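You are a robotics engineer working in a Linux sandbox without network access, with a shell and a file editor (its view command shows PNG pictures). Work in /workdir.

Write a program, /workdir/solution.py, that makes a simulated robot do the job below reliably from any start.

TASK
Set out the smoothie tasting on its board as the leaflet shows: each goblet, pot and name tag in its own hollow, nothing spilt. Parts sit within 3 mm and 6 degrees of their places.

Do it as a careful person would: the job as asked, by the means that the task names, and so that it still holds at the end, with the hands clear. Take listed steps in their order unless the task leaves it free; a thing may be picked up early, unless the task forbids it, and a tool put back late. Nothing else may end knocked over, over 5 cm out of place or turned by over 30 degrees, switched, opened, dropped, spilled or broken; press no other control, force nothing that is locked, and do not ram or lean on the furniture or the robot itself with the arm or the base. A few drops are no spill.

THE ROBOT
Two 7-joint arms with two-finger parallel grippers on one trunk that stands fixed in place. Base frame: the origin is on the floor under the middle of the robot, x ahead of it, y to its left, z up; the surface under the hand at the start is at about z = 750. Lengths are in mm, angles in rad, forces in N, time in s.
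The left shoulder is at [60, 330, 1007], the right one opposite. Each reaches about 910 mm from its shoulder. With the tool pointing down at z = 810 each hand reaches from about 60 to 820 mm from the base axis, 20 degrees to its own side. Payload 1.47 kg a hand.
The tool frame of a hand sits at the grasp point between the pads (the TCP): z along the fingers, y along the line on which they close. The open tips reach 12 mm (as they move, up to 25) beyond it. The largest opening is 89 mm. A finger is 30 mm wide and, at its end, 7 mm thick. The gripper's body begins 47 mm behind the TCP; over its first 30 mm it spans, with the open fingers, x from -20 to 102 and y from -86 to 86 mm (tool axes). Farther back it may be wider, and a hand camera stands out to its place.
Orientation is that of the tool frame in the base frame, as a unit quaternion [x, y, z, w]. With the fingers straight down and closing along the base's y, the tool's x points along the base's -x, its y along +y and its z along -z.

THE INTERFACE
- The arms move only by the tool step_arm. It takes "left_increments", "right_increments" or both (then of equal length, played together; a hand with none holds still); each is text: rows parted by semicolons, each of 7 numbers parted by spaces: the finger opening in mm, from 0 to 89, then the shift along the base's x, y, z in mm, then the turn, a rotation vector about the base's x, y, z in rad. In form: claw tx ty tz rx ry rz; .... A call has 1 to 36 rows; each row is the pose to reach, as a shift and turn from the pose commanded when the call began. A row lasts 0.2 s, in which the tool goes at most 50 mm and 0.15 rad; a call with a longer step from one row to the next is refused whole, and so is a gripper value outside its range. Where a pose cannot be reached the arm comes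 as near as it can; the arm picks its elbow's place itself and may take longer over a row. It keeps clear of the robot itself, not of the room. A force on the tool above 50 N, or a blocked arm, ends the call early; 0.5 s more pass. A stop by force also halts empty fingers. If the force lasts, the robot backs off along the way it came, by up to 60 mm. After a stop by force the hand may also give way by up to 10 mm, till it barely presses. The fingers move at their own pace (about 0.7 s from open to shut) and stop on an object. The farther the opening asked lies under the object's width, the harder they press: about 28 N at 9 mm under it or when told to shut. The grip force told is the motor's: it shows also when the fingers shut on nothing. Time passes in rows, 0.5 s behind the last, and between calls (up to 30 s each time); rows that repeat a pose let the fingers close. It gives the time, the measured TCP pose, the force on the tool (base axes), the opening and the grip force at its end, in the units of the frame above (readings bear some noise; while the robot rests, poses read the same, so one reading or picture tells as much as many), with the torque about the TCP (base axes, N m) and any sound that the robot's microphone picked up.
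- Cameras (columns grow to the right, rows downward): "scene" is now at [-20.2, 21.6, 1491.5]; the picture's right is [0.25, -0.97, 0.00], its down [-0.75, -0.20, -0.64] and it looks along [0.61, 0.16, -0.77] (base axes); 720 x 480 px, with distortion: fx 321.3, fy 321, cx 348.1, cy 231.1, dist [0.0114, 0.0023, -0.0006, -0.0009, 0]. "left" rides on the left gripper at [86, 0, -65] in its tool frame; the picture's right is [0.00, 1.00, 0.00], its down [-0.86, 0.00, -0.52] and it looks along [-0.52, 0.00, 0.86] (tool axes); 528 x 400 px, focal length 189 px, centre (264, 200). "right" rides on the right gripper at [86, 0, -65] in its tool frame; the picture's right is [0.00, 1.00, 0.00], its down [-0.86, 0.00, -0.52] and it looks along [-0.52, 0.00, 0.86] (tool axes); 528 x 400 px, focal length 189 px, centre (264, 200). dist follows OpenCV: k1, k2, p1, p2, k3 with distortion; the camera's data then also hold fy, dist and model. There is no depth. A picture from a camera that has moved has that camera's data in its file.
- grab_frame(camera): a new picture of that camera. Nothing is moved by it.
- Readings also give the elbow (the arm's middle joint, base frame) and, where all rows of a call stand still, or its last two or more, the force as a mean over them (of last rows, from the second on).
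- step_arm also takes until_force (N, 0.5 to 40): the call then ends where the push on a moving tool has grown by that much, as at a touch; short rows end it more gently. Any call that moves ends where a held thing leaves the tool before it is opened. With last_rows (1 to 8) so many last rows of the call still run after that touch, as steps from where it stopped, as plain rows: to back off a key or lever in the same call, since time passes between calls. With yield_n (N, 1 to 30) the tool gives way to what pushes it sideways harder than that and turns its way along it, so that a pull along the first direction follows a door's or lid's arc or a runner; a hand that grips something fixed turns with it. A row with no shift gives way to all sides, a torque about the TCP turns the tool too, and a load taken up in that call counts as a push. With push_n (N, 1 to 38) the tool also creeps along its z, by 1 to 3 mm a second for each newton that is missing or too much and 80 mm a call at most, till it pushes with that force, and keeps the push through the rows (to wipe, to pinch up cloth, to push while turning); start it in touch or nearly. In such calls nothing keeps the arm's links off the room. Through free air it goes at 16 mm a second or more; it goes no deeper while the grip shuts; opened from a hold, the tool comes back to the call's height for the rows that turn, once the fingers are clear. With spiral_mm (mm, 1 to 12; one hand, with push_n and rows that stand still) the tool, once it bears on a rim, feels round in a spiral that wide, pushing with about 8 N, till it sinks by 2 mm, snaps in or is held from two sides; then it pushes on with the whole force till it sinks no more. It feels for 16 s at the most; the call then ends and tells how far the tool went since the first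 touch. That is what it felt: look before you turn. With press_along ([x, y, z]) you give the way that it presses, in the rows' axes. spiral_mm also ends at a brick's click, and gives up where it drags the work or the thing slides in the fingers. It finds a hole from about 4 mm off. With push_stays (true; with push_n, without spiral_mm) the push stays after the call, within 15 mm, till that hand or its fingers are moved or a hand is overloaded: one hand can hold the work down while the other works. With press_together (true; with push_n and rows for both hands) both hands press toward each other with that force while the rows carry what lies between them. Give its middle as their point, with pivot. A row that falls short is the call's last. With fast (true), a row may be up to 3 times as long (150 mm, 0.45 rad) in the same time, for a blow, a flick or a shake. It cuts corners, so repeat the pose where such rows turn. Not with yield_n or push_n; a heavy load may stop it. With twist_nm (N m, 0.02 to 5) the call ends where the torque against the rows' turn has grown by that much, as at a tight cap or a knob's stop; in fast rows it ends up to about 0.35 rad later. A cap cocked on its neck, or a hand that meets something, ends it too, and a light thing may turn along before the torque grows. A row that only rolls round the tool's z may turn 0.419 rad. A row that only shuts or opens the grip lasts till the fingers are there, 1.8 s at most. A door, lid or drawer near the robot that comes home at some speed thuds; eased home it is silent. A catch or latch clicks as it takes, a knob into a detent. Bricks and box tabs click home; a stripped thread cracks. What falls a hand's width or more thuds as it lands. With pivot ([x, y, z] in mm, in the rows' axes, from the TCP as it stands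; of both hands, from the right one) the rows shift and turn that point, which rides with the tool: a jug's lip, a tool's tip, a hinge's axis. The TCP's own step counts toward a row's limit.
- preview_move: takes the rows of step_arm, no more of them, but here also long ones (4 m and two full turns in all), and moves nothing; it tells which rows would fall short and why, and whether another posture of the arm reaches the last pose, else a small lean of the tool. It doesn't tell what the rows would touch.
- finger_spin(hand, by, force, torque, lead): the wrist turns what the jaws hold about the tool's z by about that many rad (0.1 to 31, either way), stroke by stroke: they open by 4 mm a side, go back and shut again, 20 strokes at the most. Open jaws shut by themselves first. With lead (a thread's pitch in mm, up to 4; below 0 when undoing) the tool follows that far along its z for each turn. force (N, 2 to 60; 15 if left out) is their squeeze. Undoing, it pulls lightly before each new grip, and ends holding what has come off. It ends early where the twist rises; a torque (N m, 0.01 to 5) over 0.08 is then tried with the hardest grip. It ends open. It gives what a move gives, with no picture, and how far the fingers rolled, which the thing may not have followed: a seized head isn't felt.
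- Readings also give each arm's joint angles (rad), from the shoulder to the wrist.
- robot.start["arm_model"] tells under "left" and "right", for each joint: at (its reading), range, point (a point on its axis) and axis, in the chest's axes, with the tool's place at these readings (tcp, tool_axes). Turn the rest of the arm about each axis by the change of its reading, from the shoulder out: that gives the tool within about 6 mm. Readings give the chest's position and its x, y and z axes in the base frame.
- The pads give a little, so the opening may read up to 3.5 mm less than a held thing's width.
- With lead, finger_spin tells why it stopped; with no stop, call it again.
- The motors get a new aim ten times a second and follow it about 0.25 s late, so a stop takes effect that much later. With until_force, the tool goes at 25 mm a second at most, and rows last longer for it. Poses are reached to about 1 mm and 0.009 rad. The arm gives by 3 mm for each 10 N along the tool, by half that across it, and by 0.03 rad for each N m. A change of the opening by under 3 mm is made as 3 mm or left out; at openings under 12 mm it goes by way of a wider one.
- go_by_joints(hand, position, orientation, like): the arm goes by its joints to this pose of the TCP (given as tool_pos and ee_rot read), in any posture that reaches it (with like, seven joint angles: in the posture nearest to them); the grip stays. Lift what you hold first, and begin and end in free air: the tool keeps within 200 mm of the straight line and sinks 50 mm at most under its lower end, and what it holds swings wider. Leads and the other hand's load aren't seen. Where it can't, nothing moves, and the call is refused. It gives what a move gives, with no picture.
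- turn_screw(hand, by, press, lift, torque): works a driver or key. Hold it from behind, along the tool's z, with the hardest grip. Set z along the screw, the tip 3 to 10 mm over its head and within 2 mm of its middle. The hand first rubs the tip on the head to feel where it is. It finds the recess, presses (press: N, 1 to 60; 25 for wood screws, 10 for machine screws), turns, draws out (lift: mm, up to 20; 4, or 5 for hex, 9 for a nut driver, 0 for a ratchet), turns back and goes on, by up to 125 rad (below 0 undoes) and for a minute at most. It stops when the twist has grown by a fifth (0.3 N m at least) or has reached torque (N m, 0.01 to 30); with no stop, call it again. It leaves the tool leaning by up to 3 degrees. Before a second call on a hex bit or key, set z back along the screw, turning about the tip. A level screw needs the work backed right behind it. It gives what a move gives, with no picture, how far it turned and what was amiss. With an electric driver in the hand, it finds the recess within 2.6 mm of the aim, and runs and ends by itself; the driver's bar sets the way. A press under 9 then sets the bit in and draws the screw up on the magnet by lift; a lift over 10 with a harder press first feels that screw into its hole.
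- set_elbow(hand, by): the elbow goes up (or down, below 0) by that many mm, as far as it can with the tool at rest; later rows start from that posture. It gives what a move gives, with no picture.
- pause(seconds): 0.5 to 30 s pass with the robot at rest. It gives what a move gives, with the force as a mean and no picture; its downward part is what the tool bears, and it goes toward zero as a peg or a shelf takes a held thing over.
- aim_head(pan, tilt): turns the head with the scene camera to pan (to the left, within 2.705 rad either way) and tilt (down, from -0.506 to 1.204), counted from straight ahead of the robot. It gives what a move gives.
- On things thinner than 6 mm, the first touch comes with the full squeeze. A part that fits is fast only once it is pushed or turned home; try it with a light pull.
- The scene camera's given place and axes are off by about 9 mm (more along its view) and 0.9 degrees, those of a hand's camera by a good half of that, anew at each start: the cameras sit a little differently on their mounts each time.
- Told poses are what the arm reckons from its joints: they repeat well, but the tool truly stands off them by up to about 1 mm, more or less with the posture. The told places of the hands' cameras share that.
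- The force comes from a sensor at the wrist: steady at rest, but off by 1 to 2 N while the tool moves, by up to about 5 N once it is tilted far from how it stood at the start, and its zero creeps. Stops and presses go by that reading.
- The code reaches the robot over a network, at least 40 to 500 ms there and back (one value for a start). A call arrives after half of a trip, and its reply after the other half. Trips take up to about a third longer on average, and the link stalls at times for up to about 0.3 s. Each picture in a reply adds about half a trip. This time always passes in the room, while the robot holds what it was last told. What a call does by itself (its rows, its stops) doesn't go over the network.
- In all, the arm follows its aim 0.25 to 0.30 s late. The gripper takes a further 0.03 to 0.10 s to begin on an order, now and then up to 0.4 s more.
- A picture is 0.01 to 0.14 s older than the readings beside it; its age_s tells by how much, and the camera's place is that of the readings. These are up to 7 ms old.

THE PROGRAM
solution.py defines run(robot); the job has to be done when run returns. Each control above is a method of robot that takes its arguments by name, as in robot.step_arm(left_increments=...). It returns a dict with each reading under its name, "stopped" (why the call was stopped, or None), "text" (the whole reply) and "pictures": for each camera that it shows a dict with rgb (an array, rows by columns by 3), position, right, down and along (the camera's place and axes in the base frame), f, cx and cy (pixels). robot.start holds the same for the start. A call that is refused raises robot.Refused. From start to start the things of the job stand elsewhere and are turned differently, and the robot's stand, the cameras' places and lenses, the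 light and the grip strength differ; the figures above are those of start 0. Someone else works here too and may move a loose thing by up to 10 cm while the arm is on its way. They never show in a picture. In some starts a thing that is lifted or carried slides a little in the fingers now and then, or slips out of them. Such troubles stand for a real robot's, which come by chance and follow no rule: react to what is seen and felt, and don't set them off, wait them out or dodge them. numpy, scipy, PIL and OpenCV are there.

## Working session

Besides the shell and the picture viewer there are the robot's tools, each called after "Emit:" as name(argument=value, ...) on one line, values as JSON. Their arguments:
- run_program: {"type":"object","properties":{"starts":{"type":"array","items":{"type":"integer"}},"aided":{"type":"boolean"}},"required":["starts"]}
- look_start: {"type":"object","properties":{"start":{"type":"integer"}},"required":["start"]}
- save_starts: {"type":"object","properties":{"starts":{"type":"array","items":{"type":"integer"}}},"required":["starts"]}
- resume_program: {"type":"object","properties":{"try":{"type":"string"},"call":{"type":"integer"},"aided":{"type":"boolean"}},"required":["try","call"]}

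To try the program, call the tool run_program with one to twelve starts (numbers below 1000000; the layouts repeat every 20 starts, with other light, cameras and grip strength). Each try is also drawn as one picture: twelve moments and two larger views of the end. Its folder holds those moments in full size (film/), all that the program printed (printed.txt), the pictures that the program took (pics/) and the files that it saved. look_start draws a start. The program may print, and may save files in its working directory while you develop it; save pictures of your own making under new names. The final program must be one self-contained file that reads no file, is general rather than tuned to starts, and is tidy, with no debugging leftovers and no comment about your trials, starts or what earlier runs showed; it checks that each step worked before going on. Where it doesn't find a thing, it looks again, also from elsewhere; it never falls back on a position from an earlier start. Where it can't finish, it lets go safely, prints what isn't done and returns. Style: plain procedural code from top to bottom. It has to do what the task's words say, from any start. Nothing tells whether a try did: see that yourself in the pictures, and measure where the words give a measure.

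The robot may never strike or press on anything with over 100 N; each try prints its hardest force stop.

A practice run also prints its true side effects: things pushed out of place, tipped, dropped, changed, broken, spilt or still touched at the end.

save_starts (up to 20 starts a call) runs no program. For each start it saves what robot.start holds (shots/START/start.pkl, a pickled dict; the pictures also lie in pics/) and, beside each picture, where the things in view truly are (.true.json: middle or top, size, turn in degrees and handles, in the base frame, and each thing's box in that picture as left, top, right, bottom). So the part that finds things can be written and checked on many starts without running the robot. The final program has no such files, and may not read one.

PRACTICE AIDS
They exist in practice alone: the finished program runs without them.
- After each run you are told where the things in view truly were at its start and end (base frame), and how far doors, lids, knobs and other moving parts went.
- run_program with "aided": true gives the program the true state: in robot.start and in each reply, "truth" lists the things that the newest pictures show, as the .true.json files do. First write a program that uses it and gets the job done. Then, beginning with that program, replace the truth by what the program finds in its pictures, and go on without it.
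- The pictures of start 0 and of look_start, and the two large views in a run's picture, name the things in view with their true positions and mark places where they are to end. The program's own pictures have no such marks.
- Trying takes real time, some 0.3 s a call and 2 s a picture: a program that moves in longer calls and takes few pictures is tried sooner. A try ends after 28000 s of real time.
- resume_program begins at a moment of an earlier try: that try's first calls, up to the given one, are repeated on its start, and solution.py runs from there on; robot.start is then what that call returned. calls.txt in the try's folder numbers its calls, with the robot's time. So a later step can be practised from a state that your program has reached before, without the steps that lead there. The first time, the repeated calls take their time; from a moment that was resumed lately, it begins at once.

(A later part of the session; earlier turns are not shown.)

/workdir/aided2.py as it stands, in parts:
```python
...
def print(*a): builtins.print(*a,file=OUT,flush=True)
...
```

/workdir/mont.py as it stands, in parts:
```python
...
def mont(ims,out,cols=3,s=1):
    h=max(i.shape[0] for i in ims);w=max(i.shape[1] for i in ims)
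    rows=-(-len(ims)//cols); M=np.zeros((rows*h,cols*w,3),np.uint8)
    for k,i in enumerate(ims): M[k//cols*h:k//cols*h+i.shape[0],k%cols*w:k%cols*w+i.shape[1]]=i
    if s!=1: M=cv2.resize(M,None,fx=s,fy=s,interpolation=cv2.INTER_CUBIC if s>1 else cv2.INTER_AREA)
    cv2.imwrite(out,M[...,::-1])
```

```bash
cd /workdir; ls; cat aided2.py
```

```text
aided.py
aided2.py
cal1.py
cal2.py
cal3.py
cam.py
mont.py
mot.py
pics
reach.py
runs
shots
solution.py
start0
tr.py
import numpy as np, pickle, time
from scipy.spatial.transform import Rotation as Rot
DOWN=Rot.from_quat([0,1,0,0])
S={}; CMD={}; W={'left':89,'right':89}; LOG=[]; T={}
SH={'left':np.array([60,330,1007.]),'right':np.array([60,-330,1007.])}
def ori(yaw=0,lean=0):
    return Rot.from_euler('z',yaw,degrees=True)*Rot.from_euler('y',-lean,degrees=True)*DOWN
def pose(h): return np.array(S['r'][h+'_tool_pos']),Rot.from_quat(S['r'][h+'_ee_rot'])
def tips(w):
    return 12+np.sqrt(55**2-(35.465-(88.9-w)/2)**2)-42.04
def stretch(h,p,R):
    z=R.as_matrix()[:,2]; v=np.array(p)-246.5*z-SH[h]; a=v@z
    return np.hypot(np.linalg.norm(v-a*z)-76,a)
def note(r,what):
    for t in r.get('truth',[]):
        o=T.get(t['name'])
        if o and t['name']!=S.get('held') and (np.abs(np.subtract(o['centre'],t['centre'])).max()>1 or abs(o['tilt']-t['tilt'])>2 or abs(o['yaw']-t['yaw'])>3):
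            print('   !! MOVED',t['name'],o['centre'],o['yaw'],'->',t['centre'],t['yaw'],t['tilt'],'during',what,'call',S['n'])
        T[t['name']]=t
def call(robot,f,what='',**k):
    S['n']+=1
    r=getattr(robot,f)(**k)
    if 'clock' in r: S['r']=r
    note(r,what or f)
    return r
def play(robot,h,poses,**k):
    p0,R0=CMD[h]
    rows=';'.join(' '.join('%.4f'%v for v in [W[h],*(p-p0),*(R*R0.inv()).as_rotvec()]) for p,R in poses)
    r=call(robot,'step_arm',**{h+'_increments':rows},**k)
    CMD[h]=poses[-1]
    if r['stopped'] or np.linalg.norm(pose(h)[0]-poses[-1][0])>3:
        if not k: print('   STOP',r['stopped'],pose(h)[0],poses[-1][0],r[h+'_joint angles'])
        CMD[h]=(pose(h)[0],poses[-1][1])
    if S.get('held') in [t['name'] for t in r['truth']]:
        t=T[S['held']]; rel=np.r_[t['centre']-pose(h)[0],t['tilt']]
        if S.get('rel') is not None and np.abs(rel-S['rel']).max()>1.9: print('   !! SLID',S['n'],r['clock'],np.round(S['rel'],1),'->',np.round(rel,1),t['yaw'],r[h+'_width'],r[h+'_grip_force'],r[h+'_force'],(r['stopped'] or '')[:70],[l for l in r['text'].split('\n') if 'sound' in l or 'hear' in l])
        S['rel']=rel
    return r
def move(robot,h,p,R=None,v=250):
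    p0,R0=CMD[h]; R=R0 if R is None else R; p=np.array(p,float)
    a=(R*R0.inv()).as_rotvec()
    n=int(max(2,np.ceil(1.6*np.linalg.norm(p-p0)/(v*.2)),np.ceil(1.6*np.linalg.norm(a)/.145)))
    ps=[(p0+(p-p0)*s,Rot.from_rotvec(a*s)*R0) for s in (1-np.cos(np.pi*np.arange(1,n+1)/n))/2]
    for i in range(0,n,36): r=play(robot,h,ps[i:i+36])
    return r
def fine(robot,h,p):
    move(robot,h,p)
def grip(robot,h,w):
    W[h]=w; return play(robot,h,[CMD[h]]*2)
def shot(robot,h,tag=''):
    r=call(robot,'grab_frame',tag,camera=h)
    LOG.append(dict(tag=tag,hand=h,n=S['n'],held=S.get('held'),pic=r['pictures'][h],truth=dict(T),seen=[t['name'] for t in r['truth']],last={k:v for k,v in S['r'].items() if k not in('pictures','truth','text')}))
def park(robot,h):
    s=1 if h=='left' else -1
    p=CMD[h][0]
    move(robot,h,[p[0],p[1],max(p[2],900)])
    move(robot,h,[min(p[0],450),p[1],1000])
    move(robot,h,[300,s*430,1000],ori(s*50))
COL={'red':105,'blue':35,'green':-35,'yellow':-105}
NM={'red':'date','blue':'sesame','green':'mango','yellow':'berry'}
def hollow(row,c):
    b=T['tasting board']; a=np.radians(b['yaw']+90)
    return np.array(b['centre'][:2])+np.array([[np.cos(a),-np.sin(a)],[np.sin(a),np.cos(a)]])@[row,COL[c]],b['yaw']+90
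OUT=open('out.txt','w')
import builtins
def print(*a): builtins.print(*a,file=OUT,flush=True)
def like(h,p,R):
    z=R.as_matrix()[:,2]; x=R.as_matrix()[:,0]; v=np.array(p)-246.5*z-SH[h]; s=1 if h=='right' else -1
    az=np.arctan2(v[1],v[0]); r=np.hypot(v[0],v[1])-76; d=min(np.hypot(r,v[2]),648); a,b=297.7,351.2
    j2=np.pi/2-np.arctan2(v[2],r)-np.arccos((a*a+d*d-b*b)/(2*a*d))-.177; j4=np.pi-np.arccos((a*a+b*b-d*d)/(2*a*b))+.4
    yaw=np.arctan2(-x[1],-x[0])
    return [s*az,j2,0,j4,0,np.pi-j2-j4,float(np.clip(s*(az-yaw)-np.pi,-3,3))]
def run(robot):
    try: job(robot)
    finally: pickle.dump(LOG,open('log.pkl','wb'))

def path(robot,h,pts,R=None,v=250):
    p0,R0=CMD[h]; R=R0 if R is None else R
    P=np.array([p0]+list(pts),float); d=np.r_[0,np.cumsum(np.linalg.norm(np.diff(P,axis=0),axis=1)+1e-6)]
    a=(R*R0.inv()).as_rotvec()
    n=int(max(2,np.ceil(1.6*d[-1]/(v*.2)),np.ceil(1.6*np.linalg.norm(a)/.145)))
    ps=[(np.array([np.interp(s*d[-1],d,P[:,k]) for k in range(3)]),Rot.from_rotvec(a*s)*R0) for s in (1-np.cos(np.pi*np.arange(1,n+1)/n))/2]
    for i in range(0,n,36):
        r=play(robot,h,ps[i:i+36])
        if r['stopped']: break
    return r
def job(robot):
    t0=time.time()
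    S['r']=robot.start; S['n']=0; note(robot.start,'start')
    for h in SH: CMD[h]=pose(h)
    for h,s in (('right',-1),('left',1)):
        p=np.array([300,s*430,1000.]);R=ori(s*50)
        r=call(robot,'go_by_joints',hand=h,position=list(p),orientation=list(R.as_quat()),like=[-0.22,-0.78,-0.13,2.58,-0.1,1.33,-2.56])
        CMD[h]=(p,R)
    r=call(robot,'grab_frame',camera='scene');LOG.append(dict(tag='scene',hand='scene',pic=r['pictures']['scene'],truth=dict(T)))
    for h,s in (('right',-1),('left',1)):
        b=np.array(T['tasting board']['centre'][:2])
        y0=min(b[1],60) if h=='right' else b[1]
        move(robot,h,[b[0]-10,y0,920],ori(s*90)); shot(robot,h,'cal')
        move(robot,h,[b[0]-30,y0,900],ori(0,-15)); shot(robot,h,'cal')
        move(robot,h,[b[0]+20,y0,860],ori(0,10)); shot(robot,h,'cal')
        if h=='right':
            g=np.array(T['date pot']['centre'][:2]); path(robot,h,[[b[0]+20,y0,900],[g[0],g[1]+45,930]],ori(0)); shot(robot,h,'survey')
            path(robot,h,[[300,s*430,1000]],ori(s*50))
    path(robot,'left',[[b[0]+120,b[1],920]],ori(0,15)); shot(robot,'left','leaflet')
    g=np.array(T['blue-stemmed goblet']['centre'][:2]); path(robot,'left',[[g[0]+50,g[1]+30,960]],ori(90)); shot(robot,'left','survey')
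    cur='left'
    for kind,row,wd,height,above in (('goblet',50,51,105,-27),('pot',-16,42,30,5),('tag',-64,46,44,0)):
        for c in COL:
          name={'goblet':c+'-stemmed goblet','pot':NM[c]+' pot','tag':NM[c]+' name tag'}[kind]
          for attempt in range(3):
            tg,byaw=hollow(row,c); src=np.array(T[name]['centre'][:2])
            if T[name]['tilt']>12: print('   NOT UPRIGHT',T[name]); break
            h,yaw,lean='left',90,0
            if kind!='goblet':
                yaw=0 if kind=='pot' else T[name]['yaw']+90
                opts=[(l+(3 if hh=='left' else 0)+max(0,max(stretch(hh,[*q,z],ori(0,l)) for q in (tg,src) for z in (800,860))-632)*5,hh,l) for hh in SH for l in (0,5,10,15,20)]
                _,h,lean=min(opts)
            if h!=cur:
                s=1 if cur=='left' else -1
                path(robot,cur,[[*CMD[cur][0][:2],920],[300,s*430,1000]],ori(s*50)); cur=h
            if kind=='pot' and h=='right': yaw=min(0,np.degrees(np.arctan2(src[1]+330,src[0]-60))-22)
            R=ori(yaw,lean); ax=R.as_matrix()[:,2]
            W[h]=wd+20
            for k in range(3):
                t=T[name]; src=np.array(t['centre'][:2]); top=t['foot_top_z'][1]
                z=top+tips(W[h])+22
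                if k==0:
                    path(robot,h,[[*CMD[h][0][:2],max(CMD[h][0][2],945)]]); p=np.array([*src,945.]); j0=S['r'][h+'_joint angles']; t1=S['r']['clock']
                    try:
                        r=call(robot,'go_by_joints',hand=h,position=list(p),orientation=list(R.as_quat()),like=like(h,p,R)); CMD[h]=(p,R)
                        print('     joints',j0,np.round(like(h,p,R),2),r[h+'_joint angles'],round(r['clock']-t1,1),r['stopped'])
                    except robot.Refused as e: print('   REFUSED',e); path(robot,h,[p-[0,0,35]],R)
                path(robot,h,[[*src,z]],R); shot(robot,h,'pre '+name)
                if np.linalg.norm(T[name]['centre'][:2]-src)<2: break
            g=np.array([*src,top+above]); 
            if kind!='goblet': g=np.array([*src,t['foot_top_z'][0]+{'pot':14,'tag':21}[kind]+15*np.sin(np.radians(lean))])-ax*23.5
            move(robot,h,g,v=150)
            S['held']=name; S['rel']=None
            r=grip(robot,h,0); msg='%s %s lean %d t=%.0f call %d w %.1f F %.1f'%(name,h,lean,r['clock'],S['n'],r[h+'_width'],r[h+'_grip_force'])
            off=g-[*src,t['foot_top_z'][0]]
            carry={'goblet':880,'pot':820,'tag':820}[kind]
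            tg,byaw=hollow(row,c)
            pts=[[*src,carry]]+([[min(src[0],tg[0]),src[1],carry]] if kind!='goblet' else [])+[[*tg,carry],[*tg,785]]
            r=path(robot,h,[pts[0]+off],v=180)
            if not r['stopped']: r=path(robot,h,[p+off for p in pts[1:]],ori((90 if kind=='goblet' else 0)+byaw,lean),v=200)
            shot(robot,h,'over '+name)
            if r['stopped'] or S['r'][h+'_width']<wd-7:
                print('   LOST',msg,pose(h)[0],T[name]); S['held']=None; grip(robot,h,89); path(robot,h,[[*CMD[h][0][:2],960]]); shot(robot,h,'lost '+name); call(robot,'grab_frame',camera='scene'); print(T[name]); continue
            tg,byaw=hollow(row,c)
            d=tg-T[name]['centre'][:2]
            if np.abs(d).max()>1.2: move(robot,h,CMD[h][0]+[*d,0]); shot(robot,h,'over '+name)
            p=CMD[h][0]
            r=play(robot,h,[(p-[0,0,z],CMD[h][1]) for z in np.arange(3,40,3)],until_force=3)
            msg+=' down %.1f %s'%(pose(h)[0][2]-off[2],T[name]['foot_top_z'][0])
            if T[name]['foot_top_z'][0]>768: shot(robot,h,'stuck '+name)
            S['held']=None; S['rel']=None; T.pop(name)
            grip(robot,h,wd+10)
            t=T[name]
            move(robot,h,CMD[h][0]+[0,0,t['foot_top_z'][1]+45-CMD[h][0][2]],v=200); shot(robot,h,'post '+name)
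            print(msg,'placed',np.round(T[name]['centre'][:2]-tg,1),T[name]['foot_top_z'][0],T[name]['tilt'],T[name]['yaw'])
            break
    s=1 if cur=='left' else -1
    path(robot,cur,[[*CMD[cur][0][:2],950]]); shot(robot,cur,'end')
    path(robot,cur,[[300,s*430,1000]],ori(s*50))
    print('real',time.time()-t0)
```

```bash
cd /workdir; cat cal1.py; cat cam.py; cat mont.py; cat tr.py; ls runs
```

```text
import pickle,sys,numpy as np,cv2
from scipy.spatial.transform import Rotation as Rot
from scipy.optimize import least_squares
from mont import mont
np.set_printoptions(suppress=True,linewidth=200,precision=3)
def camof(pic,m=np.zeros(6),df=0):
    A=np.array([pic['right'],pic['down'],pic['along']]).T
    u,_,v=np.linalg.svd(A);A=u@v
    return dict(p=pic['position']+A@m[:3],A=A@Rot.from_rotvec(m[3:]/100).as_matrix(),f=pic['f']+df,c=np.array([pic['cx'],pic['cy']])-.5)
def proj(c,P):
    q=(P-c['p'])@c['A']; return c['f']*q[...,:2]/q[...,2:]+c['c']
def place(b,P):
    a=b[3]/100;R=np.array([[np.cos(a),-np.sin(a),0],[np.sin(a),np.cos(a),0],[0,0,1]]);return P@R.T+b[:3]
def outline():
    P=[];N=[]
    for s in(-1,1):
        for y in np.arange(-134,135,4.): P.append([s*85,y,0]);N.append([s,0,0])
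        for x in np.arange(-74,75,4.): P.append([x,s*145,0]);N.append([0,s,0])
    return np.array(P,float),np.array(N,float)
def normals(c,P,N):
    T=np.cross([0,0,1],N);u=proj(c,P);t=proj(c,P+T*.1)-u;t/=np.linalg.norm(t,axis=1,keepdims=True)
    n=np.stack([t[:,1],-t[:,0]],1);n*=np.sign(((proj(c,P+N*.1)-u)*n).sum(1))[:,None];return u,n
def profiles(img,u,n,L,st=.25):
    s=np.arange(-L,L+1e-6,st);t=np.stack([-n[:,1],n[:,0]],1);o=0
    for k in(-1.5,-.5,.5,1.5):
        q=(u[:,None]+s[None,:,None]*n[:,None]+k*t[:,None]).astype(np.float32)
        o=o+cv2.remap(img,q[...,0],q[...,1],cv2.INTER_CUBIC,borderMode=cv2.BORDER_REPLICATE)/4
    return s,o
from scipy.ndimage import gaussian_filter1d
def edges(pic,c,P,N,L,w=(0,1,-.5)):
    u,n=normals(c,P,N);img=pic['rgb'].astype(np.float32)
    s,pr=profiles(img,u,n,L+3);g=-gaussian_filter1d(pr@np.array(w),2.5,axis=1,order=1)*4
    g[:,np.abs(s)>L]=-99;k=np.clip(g.argmax(1),1,len(s)-2);i=np.arange(len(k));a,b,cc=g[i,k-1],g[i,k],g[i,k+1]
    d=s[k]+.25*np.clip(.5*(a-cc)/np.minimum(a-2*b+cc,-1e-6),-.5,.5)
    ok=(b>3)&(np.abs(d)<L-.3)&(u[:,0]>5)&(u[:,0]<522)&(u[:,1]>5)&(u[:,1]<394)&(pr.max(2).min(1)>60 if len(P)==212 else True)&(((P-c['p'])@c['A'])[:,2]>10)
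    return u+d[:,None]*n,n,ok,b
if __name__=='__main__':
    L=pickle.load(open(sys.argv[1],'rb'));P0,N0=outline()
    for h in('left','right'):
        V=[l for l in L if l['tag']=='cal' and l['hand']==h];tb=V[0]['truth']['tasting board']
        for mode in (0,1):
            x=np.r_[np.zeros(6),tb['centre'][:2],773,np.radians(tb['yaw']+90)*100,0,0,0]
            def mod(x): return place(x[6:10],P0+N0*x[10]+N0*[1,0,0]*x[12])
            for Ls in(8,5,3,2):
                E=[edges(v['pic'],camof(v['pic'],x[:6],x[11]),mod(x),place(x[6:10]*[0,0,0,1],N0),Ls) for v in V]
                def res(x,sep=False):
                    r=[((proj(camof(v['pic'],x[:6],x[11]),mod(x))-e[0])*e[1]).sum(1)[e[2]] for v,e in zip(V,E)]
                    return r if sep else np.r_[np.concatenate(r),x[11]*(0 if mode else 1e3)]
                x=least_squares(res,x,loss='soft_l1',f_scale=.3).x
            print(h,x,[round(float(np.median(np.abs(r))),2) for r in res(x,1)])
        for v,e in zip(V,E):
            f=lambda b:((proj(camof(v['pic'],x[:6],x[11]),place(np.r_[b[:3],b[3]],P0+N0*x[10]+N0*[1,0,0]*x[12]))-e[0])*e[1]).sum(1)[e[2]]
            o=least_squares(f,x[6:10],loss='soft_l1',f_scale=.3);print('   ',o.x-x[6:10],np.median(np.abs(o.fun)).round(2),len(o.fun))
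import numpy as np, cv2, pickle
def proj(c,P):
    P=np.asarray(P,float)-c['position']
    x=P@np.array(c['right']);y=P@np.array(c['down']);z=P@np.array(c['along'])
    x=x/z;y=y/z
    if c.get('dist') is not None:
        k1,k2,p1,p2,k3=c['dist']; r2=x*x+y*y; k=1+k1*r2+k2*r2**2+k3*r2**3
        x,y=x*k+2*p1*x*y+p2*(r2+2*x*x),y*k+p1*(r2+2*y*y)+2*p2*x*y
    return np.stack([c['f']*x+c['cx'],c.get('fy',c['f'])*y+c['cy']],-1)
def warp(c,o,u,v,w,h):
    g=np.asarray(o)+np.arange(w)[None,:,None]*np.asarray(u)+np.arange(h)[:,None,None]*np.asarray(v)
    p=proj(c,g).astype(np.float32)
    return cv2.remap(c['rgb'],p[...,0],p[...,1],cv2.INTER_CUBIC)
import sys,numpy as np,cv2
def mont(ims,out,cols=3,s=1):
    h=max(i.shape[0] for i in ims);w=max(i.shape[1] for i in ims)
    rows=-(-len(ims)//cols); M=np.zeros((rows*h,cols*w,3),np.uint8)
    for k,i in enumerate(ims): M[k//cols*h:k//cols*h+i.shape[0],k%cols*w:k%cols*w+i.shape[1]]=i
    if s!=1: M=cv2.resize(M,None,fx=s,fy=s,interpolation=cv2.INTER_CUBIC if s>1 else cv2.INTER_AREA)
    cv2.imwrite(out,M[...,::-1])
import json,glob,pickle
def truth(s):
    T={}
    for c in ['scene','left','right']:
        for t in json.load(open(f'shots/{s}/pics/000_{c}.true.json'))['things']:
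            T[t['name']]=t
    return T
if __name__=='__main__':
  for s in range(20):
    T=truth(s); d=pickle.load(open(f'shots/{s}/start.pkl','rb'))
    print('==',s,d['left_tool_pos'],d['right_tool_pos'],d['head pan, tilt'],d['chest position'], d['pictures']['scene']['position'])
    for n in sorted(T,key=lambda n:n.split()[::-1]):
        t=T[n]; print('  ',n,t['centre'],t['size'],t['yaw'],t['tilt'],{k:v for k,v in t.items() if k not in('name','centre','size','yaw','tilt','box')})
002_start1
003_start2
004_start2
005_start2
006_start1
006_start14
006_start16
006_start8
007_start0
007_start10
007_start11
007_start12
007_start13
007_start15
007_start3
007_start4
007_start5
007_start6
007_start7
007_start9
```

```bash
cd /workdir; cat > v1.py <<'E'
import pickle,sys,numpy as np,cv2
from mont import mont
L=pickle.load(open('runs/007_start0/log.pkl','rb'))
print([(i,l['tag'],l['hand']) for i,l in enumerate(L)])
cv2.imwrite('pics/a.png',cv2.resize(L[0]['pic']['rgb'],None,fx=2,fy=2,interpolation=cv2.INTER_CUBIC)[...,::-1])
mont([l['pic']['rgb'][::-1,::-1] for l in L[1:10]],'pics/b.png',3)
print(L[0]['truth'])
print(L[1]['last'])
print({k:v for k,v in L[0]['pic'].items() if k!='rgb'})
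print({k:v for k,v in L[1]['pic'].items() if k!='rgb'})
E
python3 v1.py
```

```text
[(0, 'scene', 'scene'), (1, 'cal', 'right'), (2, 'cal', 'right'), (3, 'cal', 'right'), (4, 'survey', 'right'), (5, 'cal', 'left'), (6, 'cal', 'left'), (7, 'cal', 'left'), (8, 'leaflet', 'left'), (9, 'survey', 'left'), (10, 'pre red-stemmed goblet', 'left'), (11, 'over red-stemmed goblet', 'left'), (12, 'post red-stemmed goblet', 'left'), (13, 'pre blue-stemmed goblet', 'left'), (14, 'over blue-stemmed goblet', 'left'), (15, 'post blue-stemmed goblet', 'left'), (16, 'pre green-stemmed goblet', 'left'), (17, 'over green-stemmed goblet', 'left'), (18, 'post green-stemmed goblet', 'left'), (19, 'pre yellow-stemmed goblet', 'left'), (20, 'over yellow-stemmed goblet', 'left'), (21, 'post yellow-stemmed goblet', 'left'), (22, 'pre date pot', 'left'), (23, 'over date pot', 'left'), (24, 'post date pot', 'left'), (25, 'pre sesame pot', 'right'), (26, 'over sesame pot', 'right'), (27, 'post sesame pot', 'right'), (28, 'pre mango pot', 'right'), (29, 'over mango pot', 'right'), (30, 'post mango pot', 'right'), (31, 'pre berry pot', 'right'), (32, 'over berry pot', 'right'), (33, 'post berry pot', 'right'), (34, 'pre date name tag', 'left'), (35, 'over date name tag', 'left'), (36, 'post date name tag', 'left'), (37, 'pre sesame name tag', 'right'), (38, 'over sesame name tag', 'right'), (39, 'post sesame name tag', 'right'), (40, 'pre mango name tag', 'right'), (41, 'over mango name tag', 'right'), (42, 'post mango name tag', 'right'), (43, 'pre berry name tag', 'right'), (44, 'over berry name tag', 'right'), (45, 'post berry name tag', 'right'), (46, 'end', 'right')]
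{'tasting board': {'name': 'tasting board', 'centre': [496.0, 219.0, 761.0], 'size': [290.0, 170.0, 23.0], 'yaw': -90.0, 'tilt': 0, 'foot_top_z': [750.0, 773.0]}, 'red-stemmed goblet': {'name': 'red-stemmed goblet', 'centre': [663.0, 544.0, 806.0], 'size': [51.0, 51.0, 105.0], 'yaw': -90.0, 'tilt': 0, 'foot_top_z': [754.0, 859.0]}, 'date pot': {'name': 'date pot', 'centre': [574.0, -109.0, 769.0], 'size': [42.0, 42.0, 30.0], 'yaw': -90.0, 'tilt': 0, 'foot_top_z': [754.0, 784.0]}, 'date name tag': {'name': 'date name tag', 'centre': [670.0, -16.0, 776.0], 'size': [46.0, 6.0, 44.0], 'yaw': -90.0, 'tilt': 0, 'foot_top_z': [754.0, 798.0]}, 'blue-stemmed goblet': {'name': 'blue-stemmed goblet', 'centre': [548.0, 454.0, 806.0], 'size': [51.0, 51.0, 105.0], 'yaw': -90.0, 'tilt': 0, 'foot_top_z': [754.0, 859.0]}, 'sesame pot': {'name': 'sesame pot', 'centre': [702.0, -109.0, 769.0], 'size': [42.0, 42.0, 30.0], 'yaw': -90.0, 'tilt': 0, 'foot_top_z': [754.0, 784.0]}, 'sesame name tag': {'name': 'sesame name tag', 'centre': [508.0, -16.0, 776.0], 'size': [46.0, 6.0, 44.0], 'yaw': -90.0, 'tilt': 0, 'foot_top_z': [754.0, 798.0]}, 'green-stemmed goblet': {'name': 'green-stemmed goblet', 'centre': [663.0, 454.0, 806.0], 'size': [51.0, 51.0, 105.0], 'yaw': -90.0, 'tilt': 0, 'foot_top_z': [754.0, 859.0]}, 'mango pot': {'name': 'mango pot', 'centre': [510.0, -109.0, 769.0], 'size': [42.0, 42.0, 30.0], 'yaw': -90.0, 'tilt': 0, 'foot_top_z': [754.0, 784.0]}, 'mango name tag': {'name': 'mango name tag', 'centre': [616.0, -16.0, 776.0], 'size': [46.0, 6.0, 44.0], 'yaw': -90.0, 'tilt': 0, 'foot_top_z': [754.0, 798.0]}, 'yellow-stemmed goblet': {'name': 'yellow-stemmed goblet', 'centre': [548.0, 544.0, 806.0], 'size': [51.0, 51.0, 105.0], 'yaw': -90.0, 'tilt': 0, 'foot_top_z': [754.0, 859.0]},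 'berry pot': {'name': 'berry pot', 'centre': [638.0, -109.0, 769.0], 'size': [42.0, 42.0, 30.0], 'yaw': -90.0, 'tilt': 0, 'foot_top_z': [754.0, 784.0]}, 'berry name tag': {'name': 'berry name tag', 'centre': [562.0, -16.0, 776.0], 'size': [46.0, 6.0, 44.0], 'yaw': -90.0, 'tilt': 0, 'foot_top_z': [754.0, 798.0]}, 'garnish tray': {'name': 'garnish tray', 'centre': [606.0, -61.0, 757.0], 'size': [200.0, 260.0, 14.0], 'yaw': -90.0, 'tilt': 0, 'foot_top_z': [750.0, 764.0]}, 'goblet tray': {'name': 'goblet tray', 'centre': [606.0, 499.0, 756.0], 'size': [200.0, 260.0, 12.0], 'yaw': -90.0, 'tilt': 0, 'foot_top_z': [750.0, 762.0]}}
{'stopped': None, 'clock': 8.7, 'left_tool_pos': [300.3, 430.0, 999.8], 'left_ee_rot': [-0.421, 0.907, -0.001, -0.002], 'left_force': [0.0, 0.0, -0.2], 'left_torque': [0.01, 0.01, 0.0], 'left_width': 88.8, 'left_grip_force': 0.0, 'left_joint angles': [-0.215, -0.778, -0.138, 2.583, -0.098, 1.335, -2.562], 'left_elbow': [-105.9, 300.9, 1251.9], 'right_tool_pos': [486.3, 60.0, 920.1], 'right_ee_rot': [0.708, 0.706, -0.001, 0.0], 'right_force': [0.2, 0.3, 0.5], 'right_torque': [-0.04, 0.02, -0.01], 'right_width': 88.8, 'right_grip_force': 0.1, 'right_joint angles': [0.227, 0.475, 0.628, 1.642, -0.304, 1.126, -0.634], 'right_elbow': [220.1, -260.8, 1248.0], "right joints allow a turn about the tool's z of": [3.84, -2.793], 'chest position': [-0.1, -0.1, 1006.9], 'chest axes': [[1.0, 0.0001, 0.0], [-0.0001, 1.0, 0.0], [0.0, 0.0, 1.0]], 'head pan, tilt': [0.257, 0.883]}
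{'position': array([ -20.2,   21.5, 1491.5]), 'right': array([ 0.2544, -0.9671,  0.    ]), 'down': array([-0.7468, -0.1964, -0.6353]), 'along': array([ 0.6144,  0.1616, -0.7722]), 'f': 321.3, 'cx': 348.1, 'cy': 231.1, 'fy': 321.0, 'dist': array([ 0.0114,  0.0023, -0.0006, -0.0009,  0.    ]), 'model': 'radial', 'age_s': 0.039}
{'position': array([486.2, 147. , 985.3]), 'right': array([ 1.    , -0.0028,  0.0016]), 'down': array([-0.0032, -0.8549,  0.5187]), 'along': array([-0.    , -0.5187, -0.8549]), 'f': 188.8, 'cx': 264.0, 'cy': 200.0, 'age_s': 0.019}
```

View /workdir/pics/a.png

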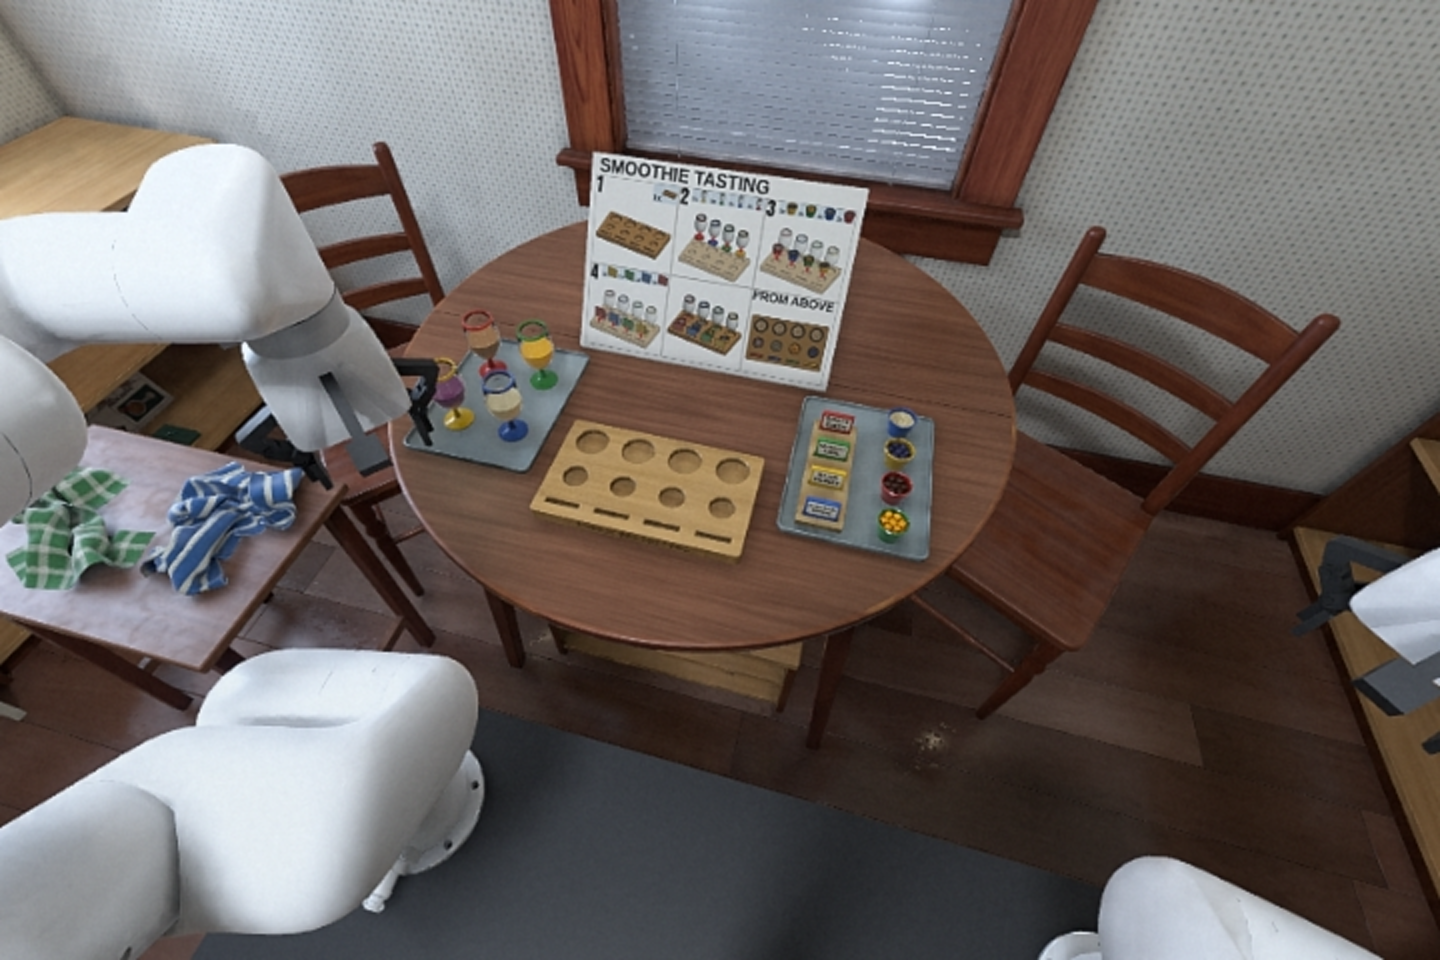

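View /workdir/pics/b.png

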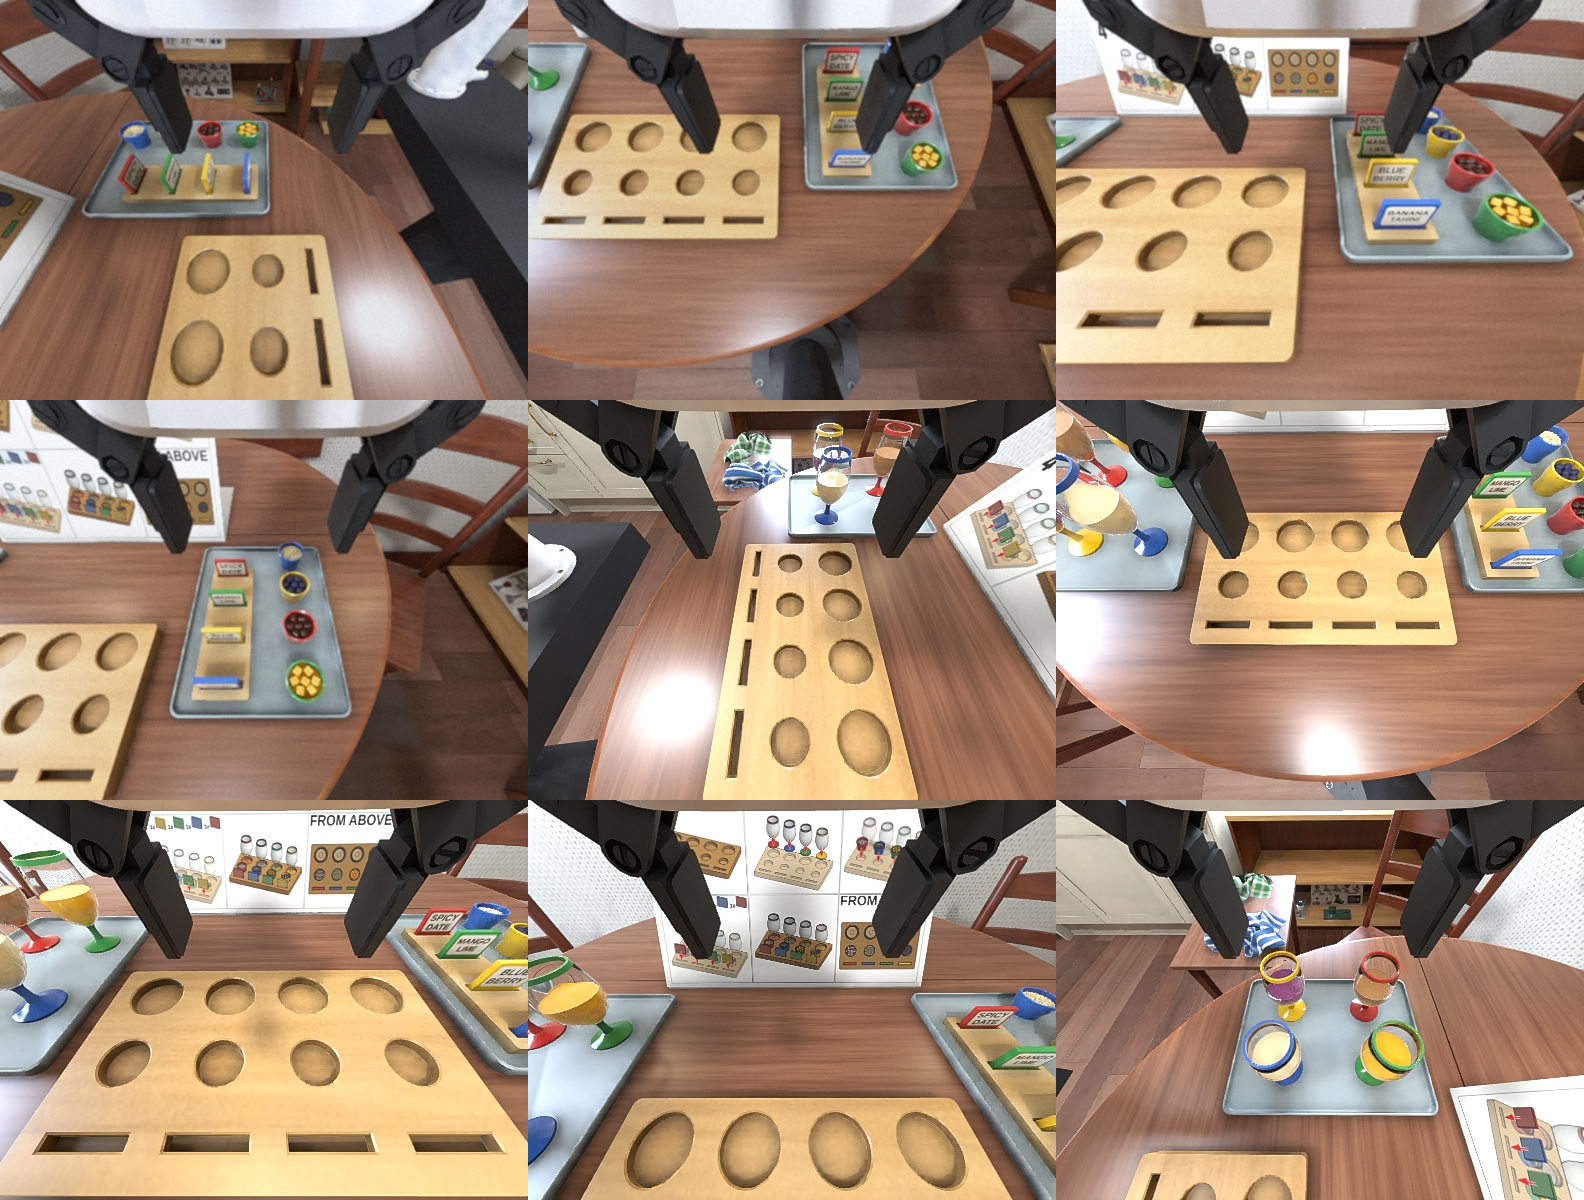

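```bash
cd /workdir; cat > v1.py <<'E'
import pickle,sys,numpy as np,cv2
from mont import mont
L=pickle.load(open('runs/007_start0/log.pkl','rb'))
mont([L[i]['pic']['rgb'][::-1,::-1] for i in (19,20,21,28,29,30,40,41,42)],'pics/b.png',3)
E
python3 v1.py
```

```text
(no output)
```

View /workdir/pics/b.png

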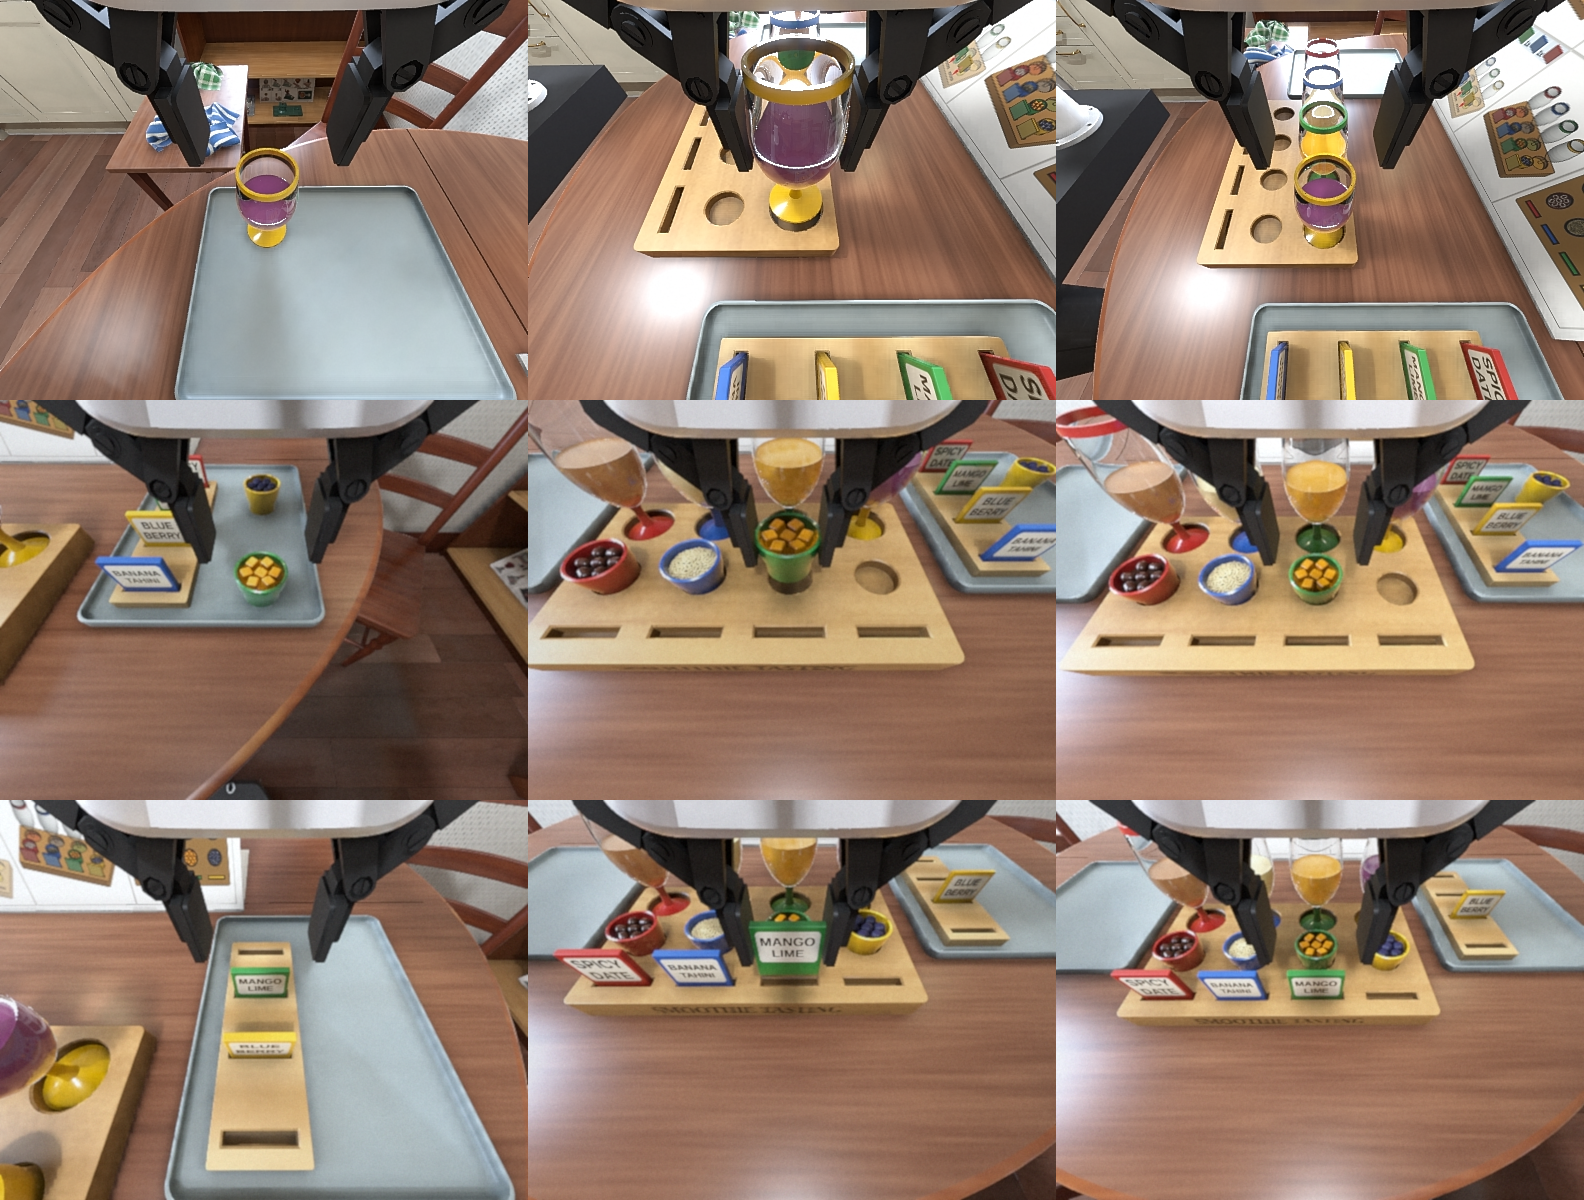

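```bash
cd /workdir; cat > data.py <<'E'
import pickle,glob,numpy as np
RUNS=sorted(glob.glob('runs/006*')+glob.glob('runs/007*'))
CN={'date':'red','sesame':'blue','mango':'green','berry':'yellow'}
def key(n):
    if 'goblet' in n and 'tray' not in n: return ('goblet',n.split('-')[0])
    if n.endswith('pot'): return ('pot',CN[n.split()[0]])
    if n.endswith('tag'): return ('tag',CN[n.split()[0]])
def load(r): return pickle.load(open(r+'/log.pkl','rb'))
E
cat > v2.py <<'E'
from data import *
import cv2
from mont import mont
from cam import proj
ims=[]
for r in RUNS[::2]:
    L=load(r); seen=set()
    for l in L:
        if l['tag'].startswith('over') and l['tag'] not in seen:
            seen.add(l['tag']); k=key(l['tag'][5:]); im=l['pic']['rgb'][::-1,::-1]
            ims.append(np.ascontiguousarray(im[20:250,199:329] if k[0]=='goblet' else im[70:230,199:329]))
    ims+= [np.zeros((10,10,3),np.uint8)]*(12-len(seen))
mont(ims[:60],'pics/b.png',12)
E
python3 v2.py
```

```text
(no output)
```

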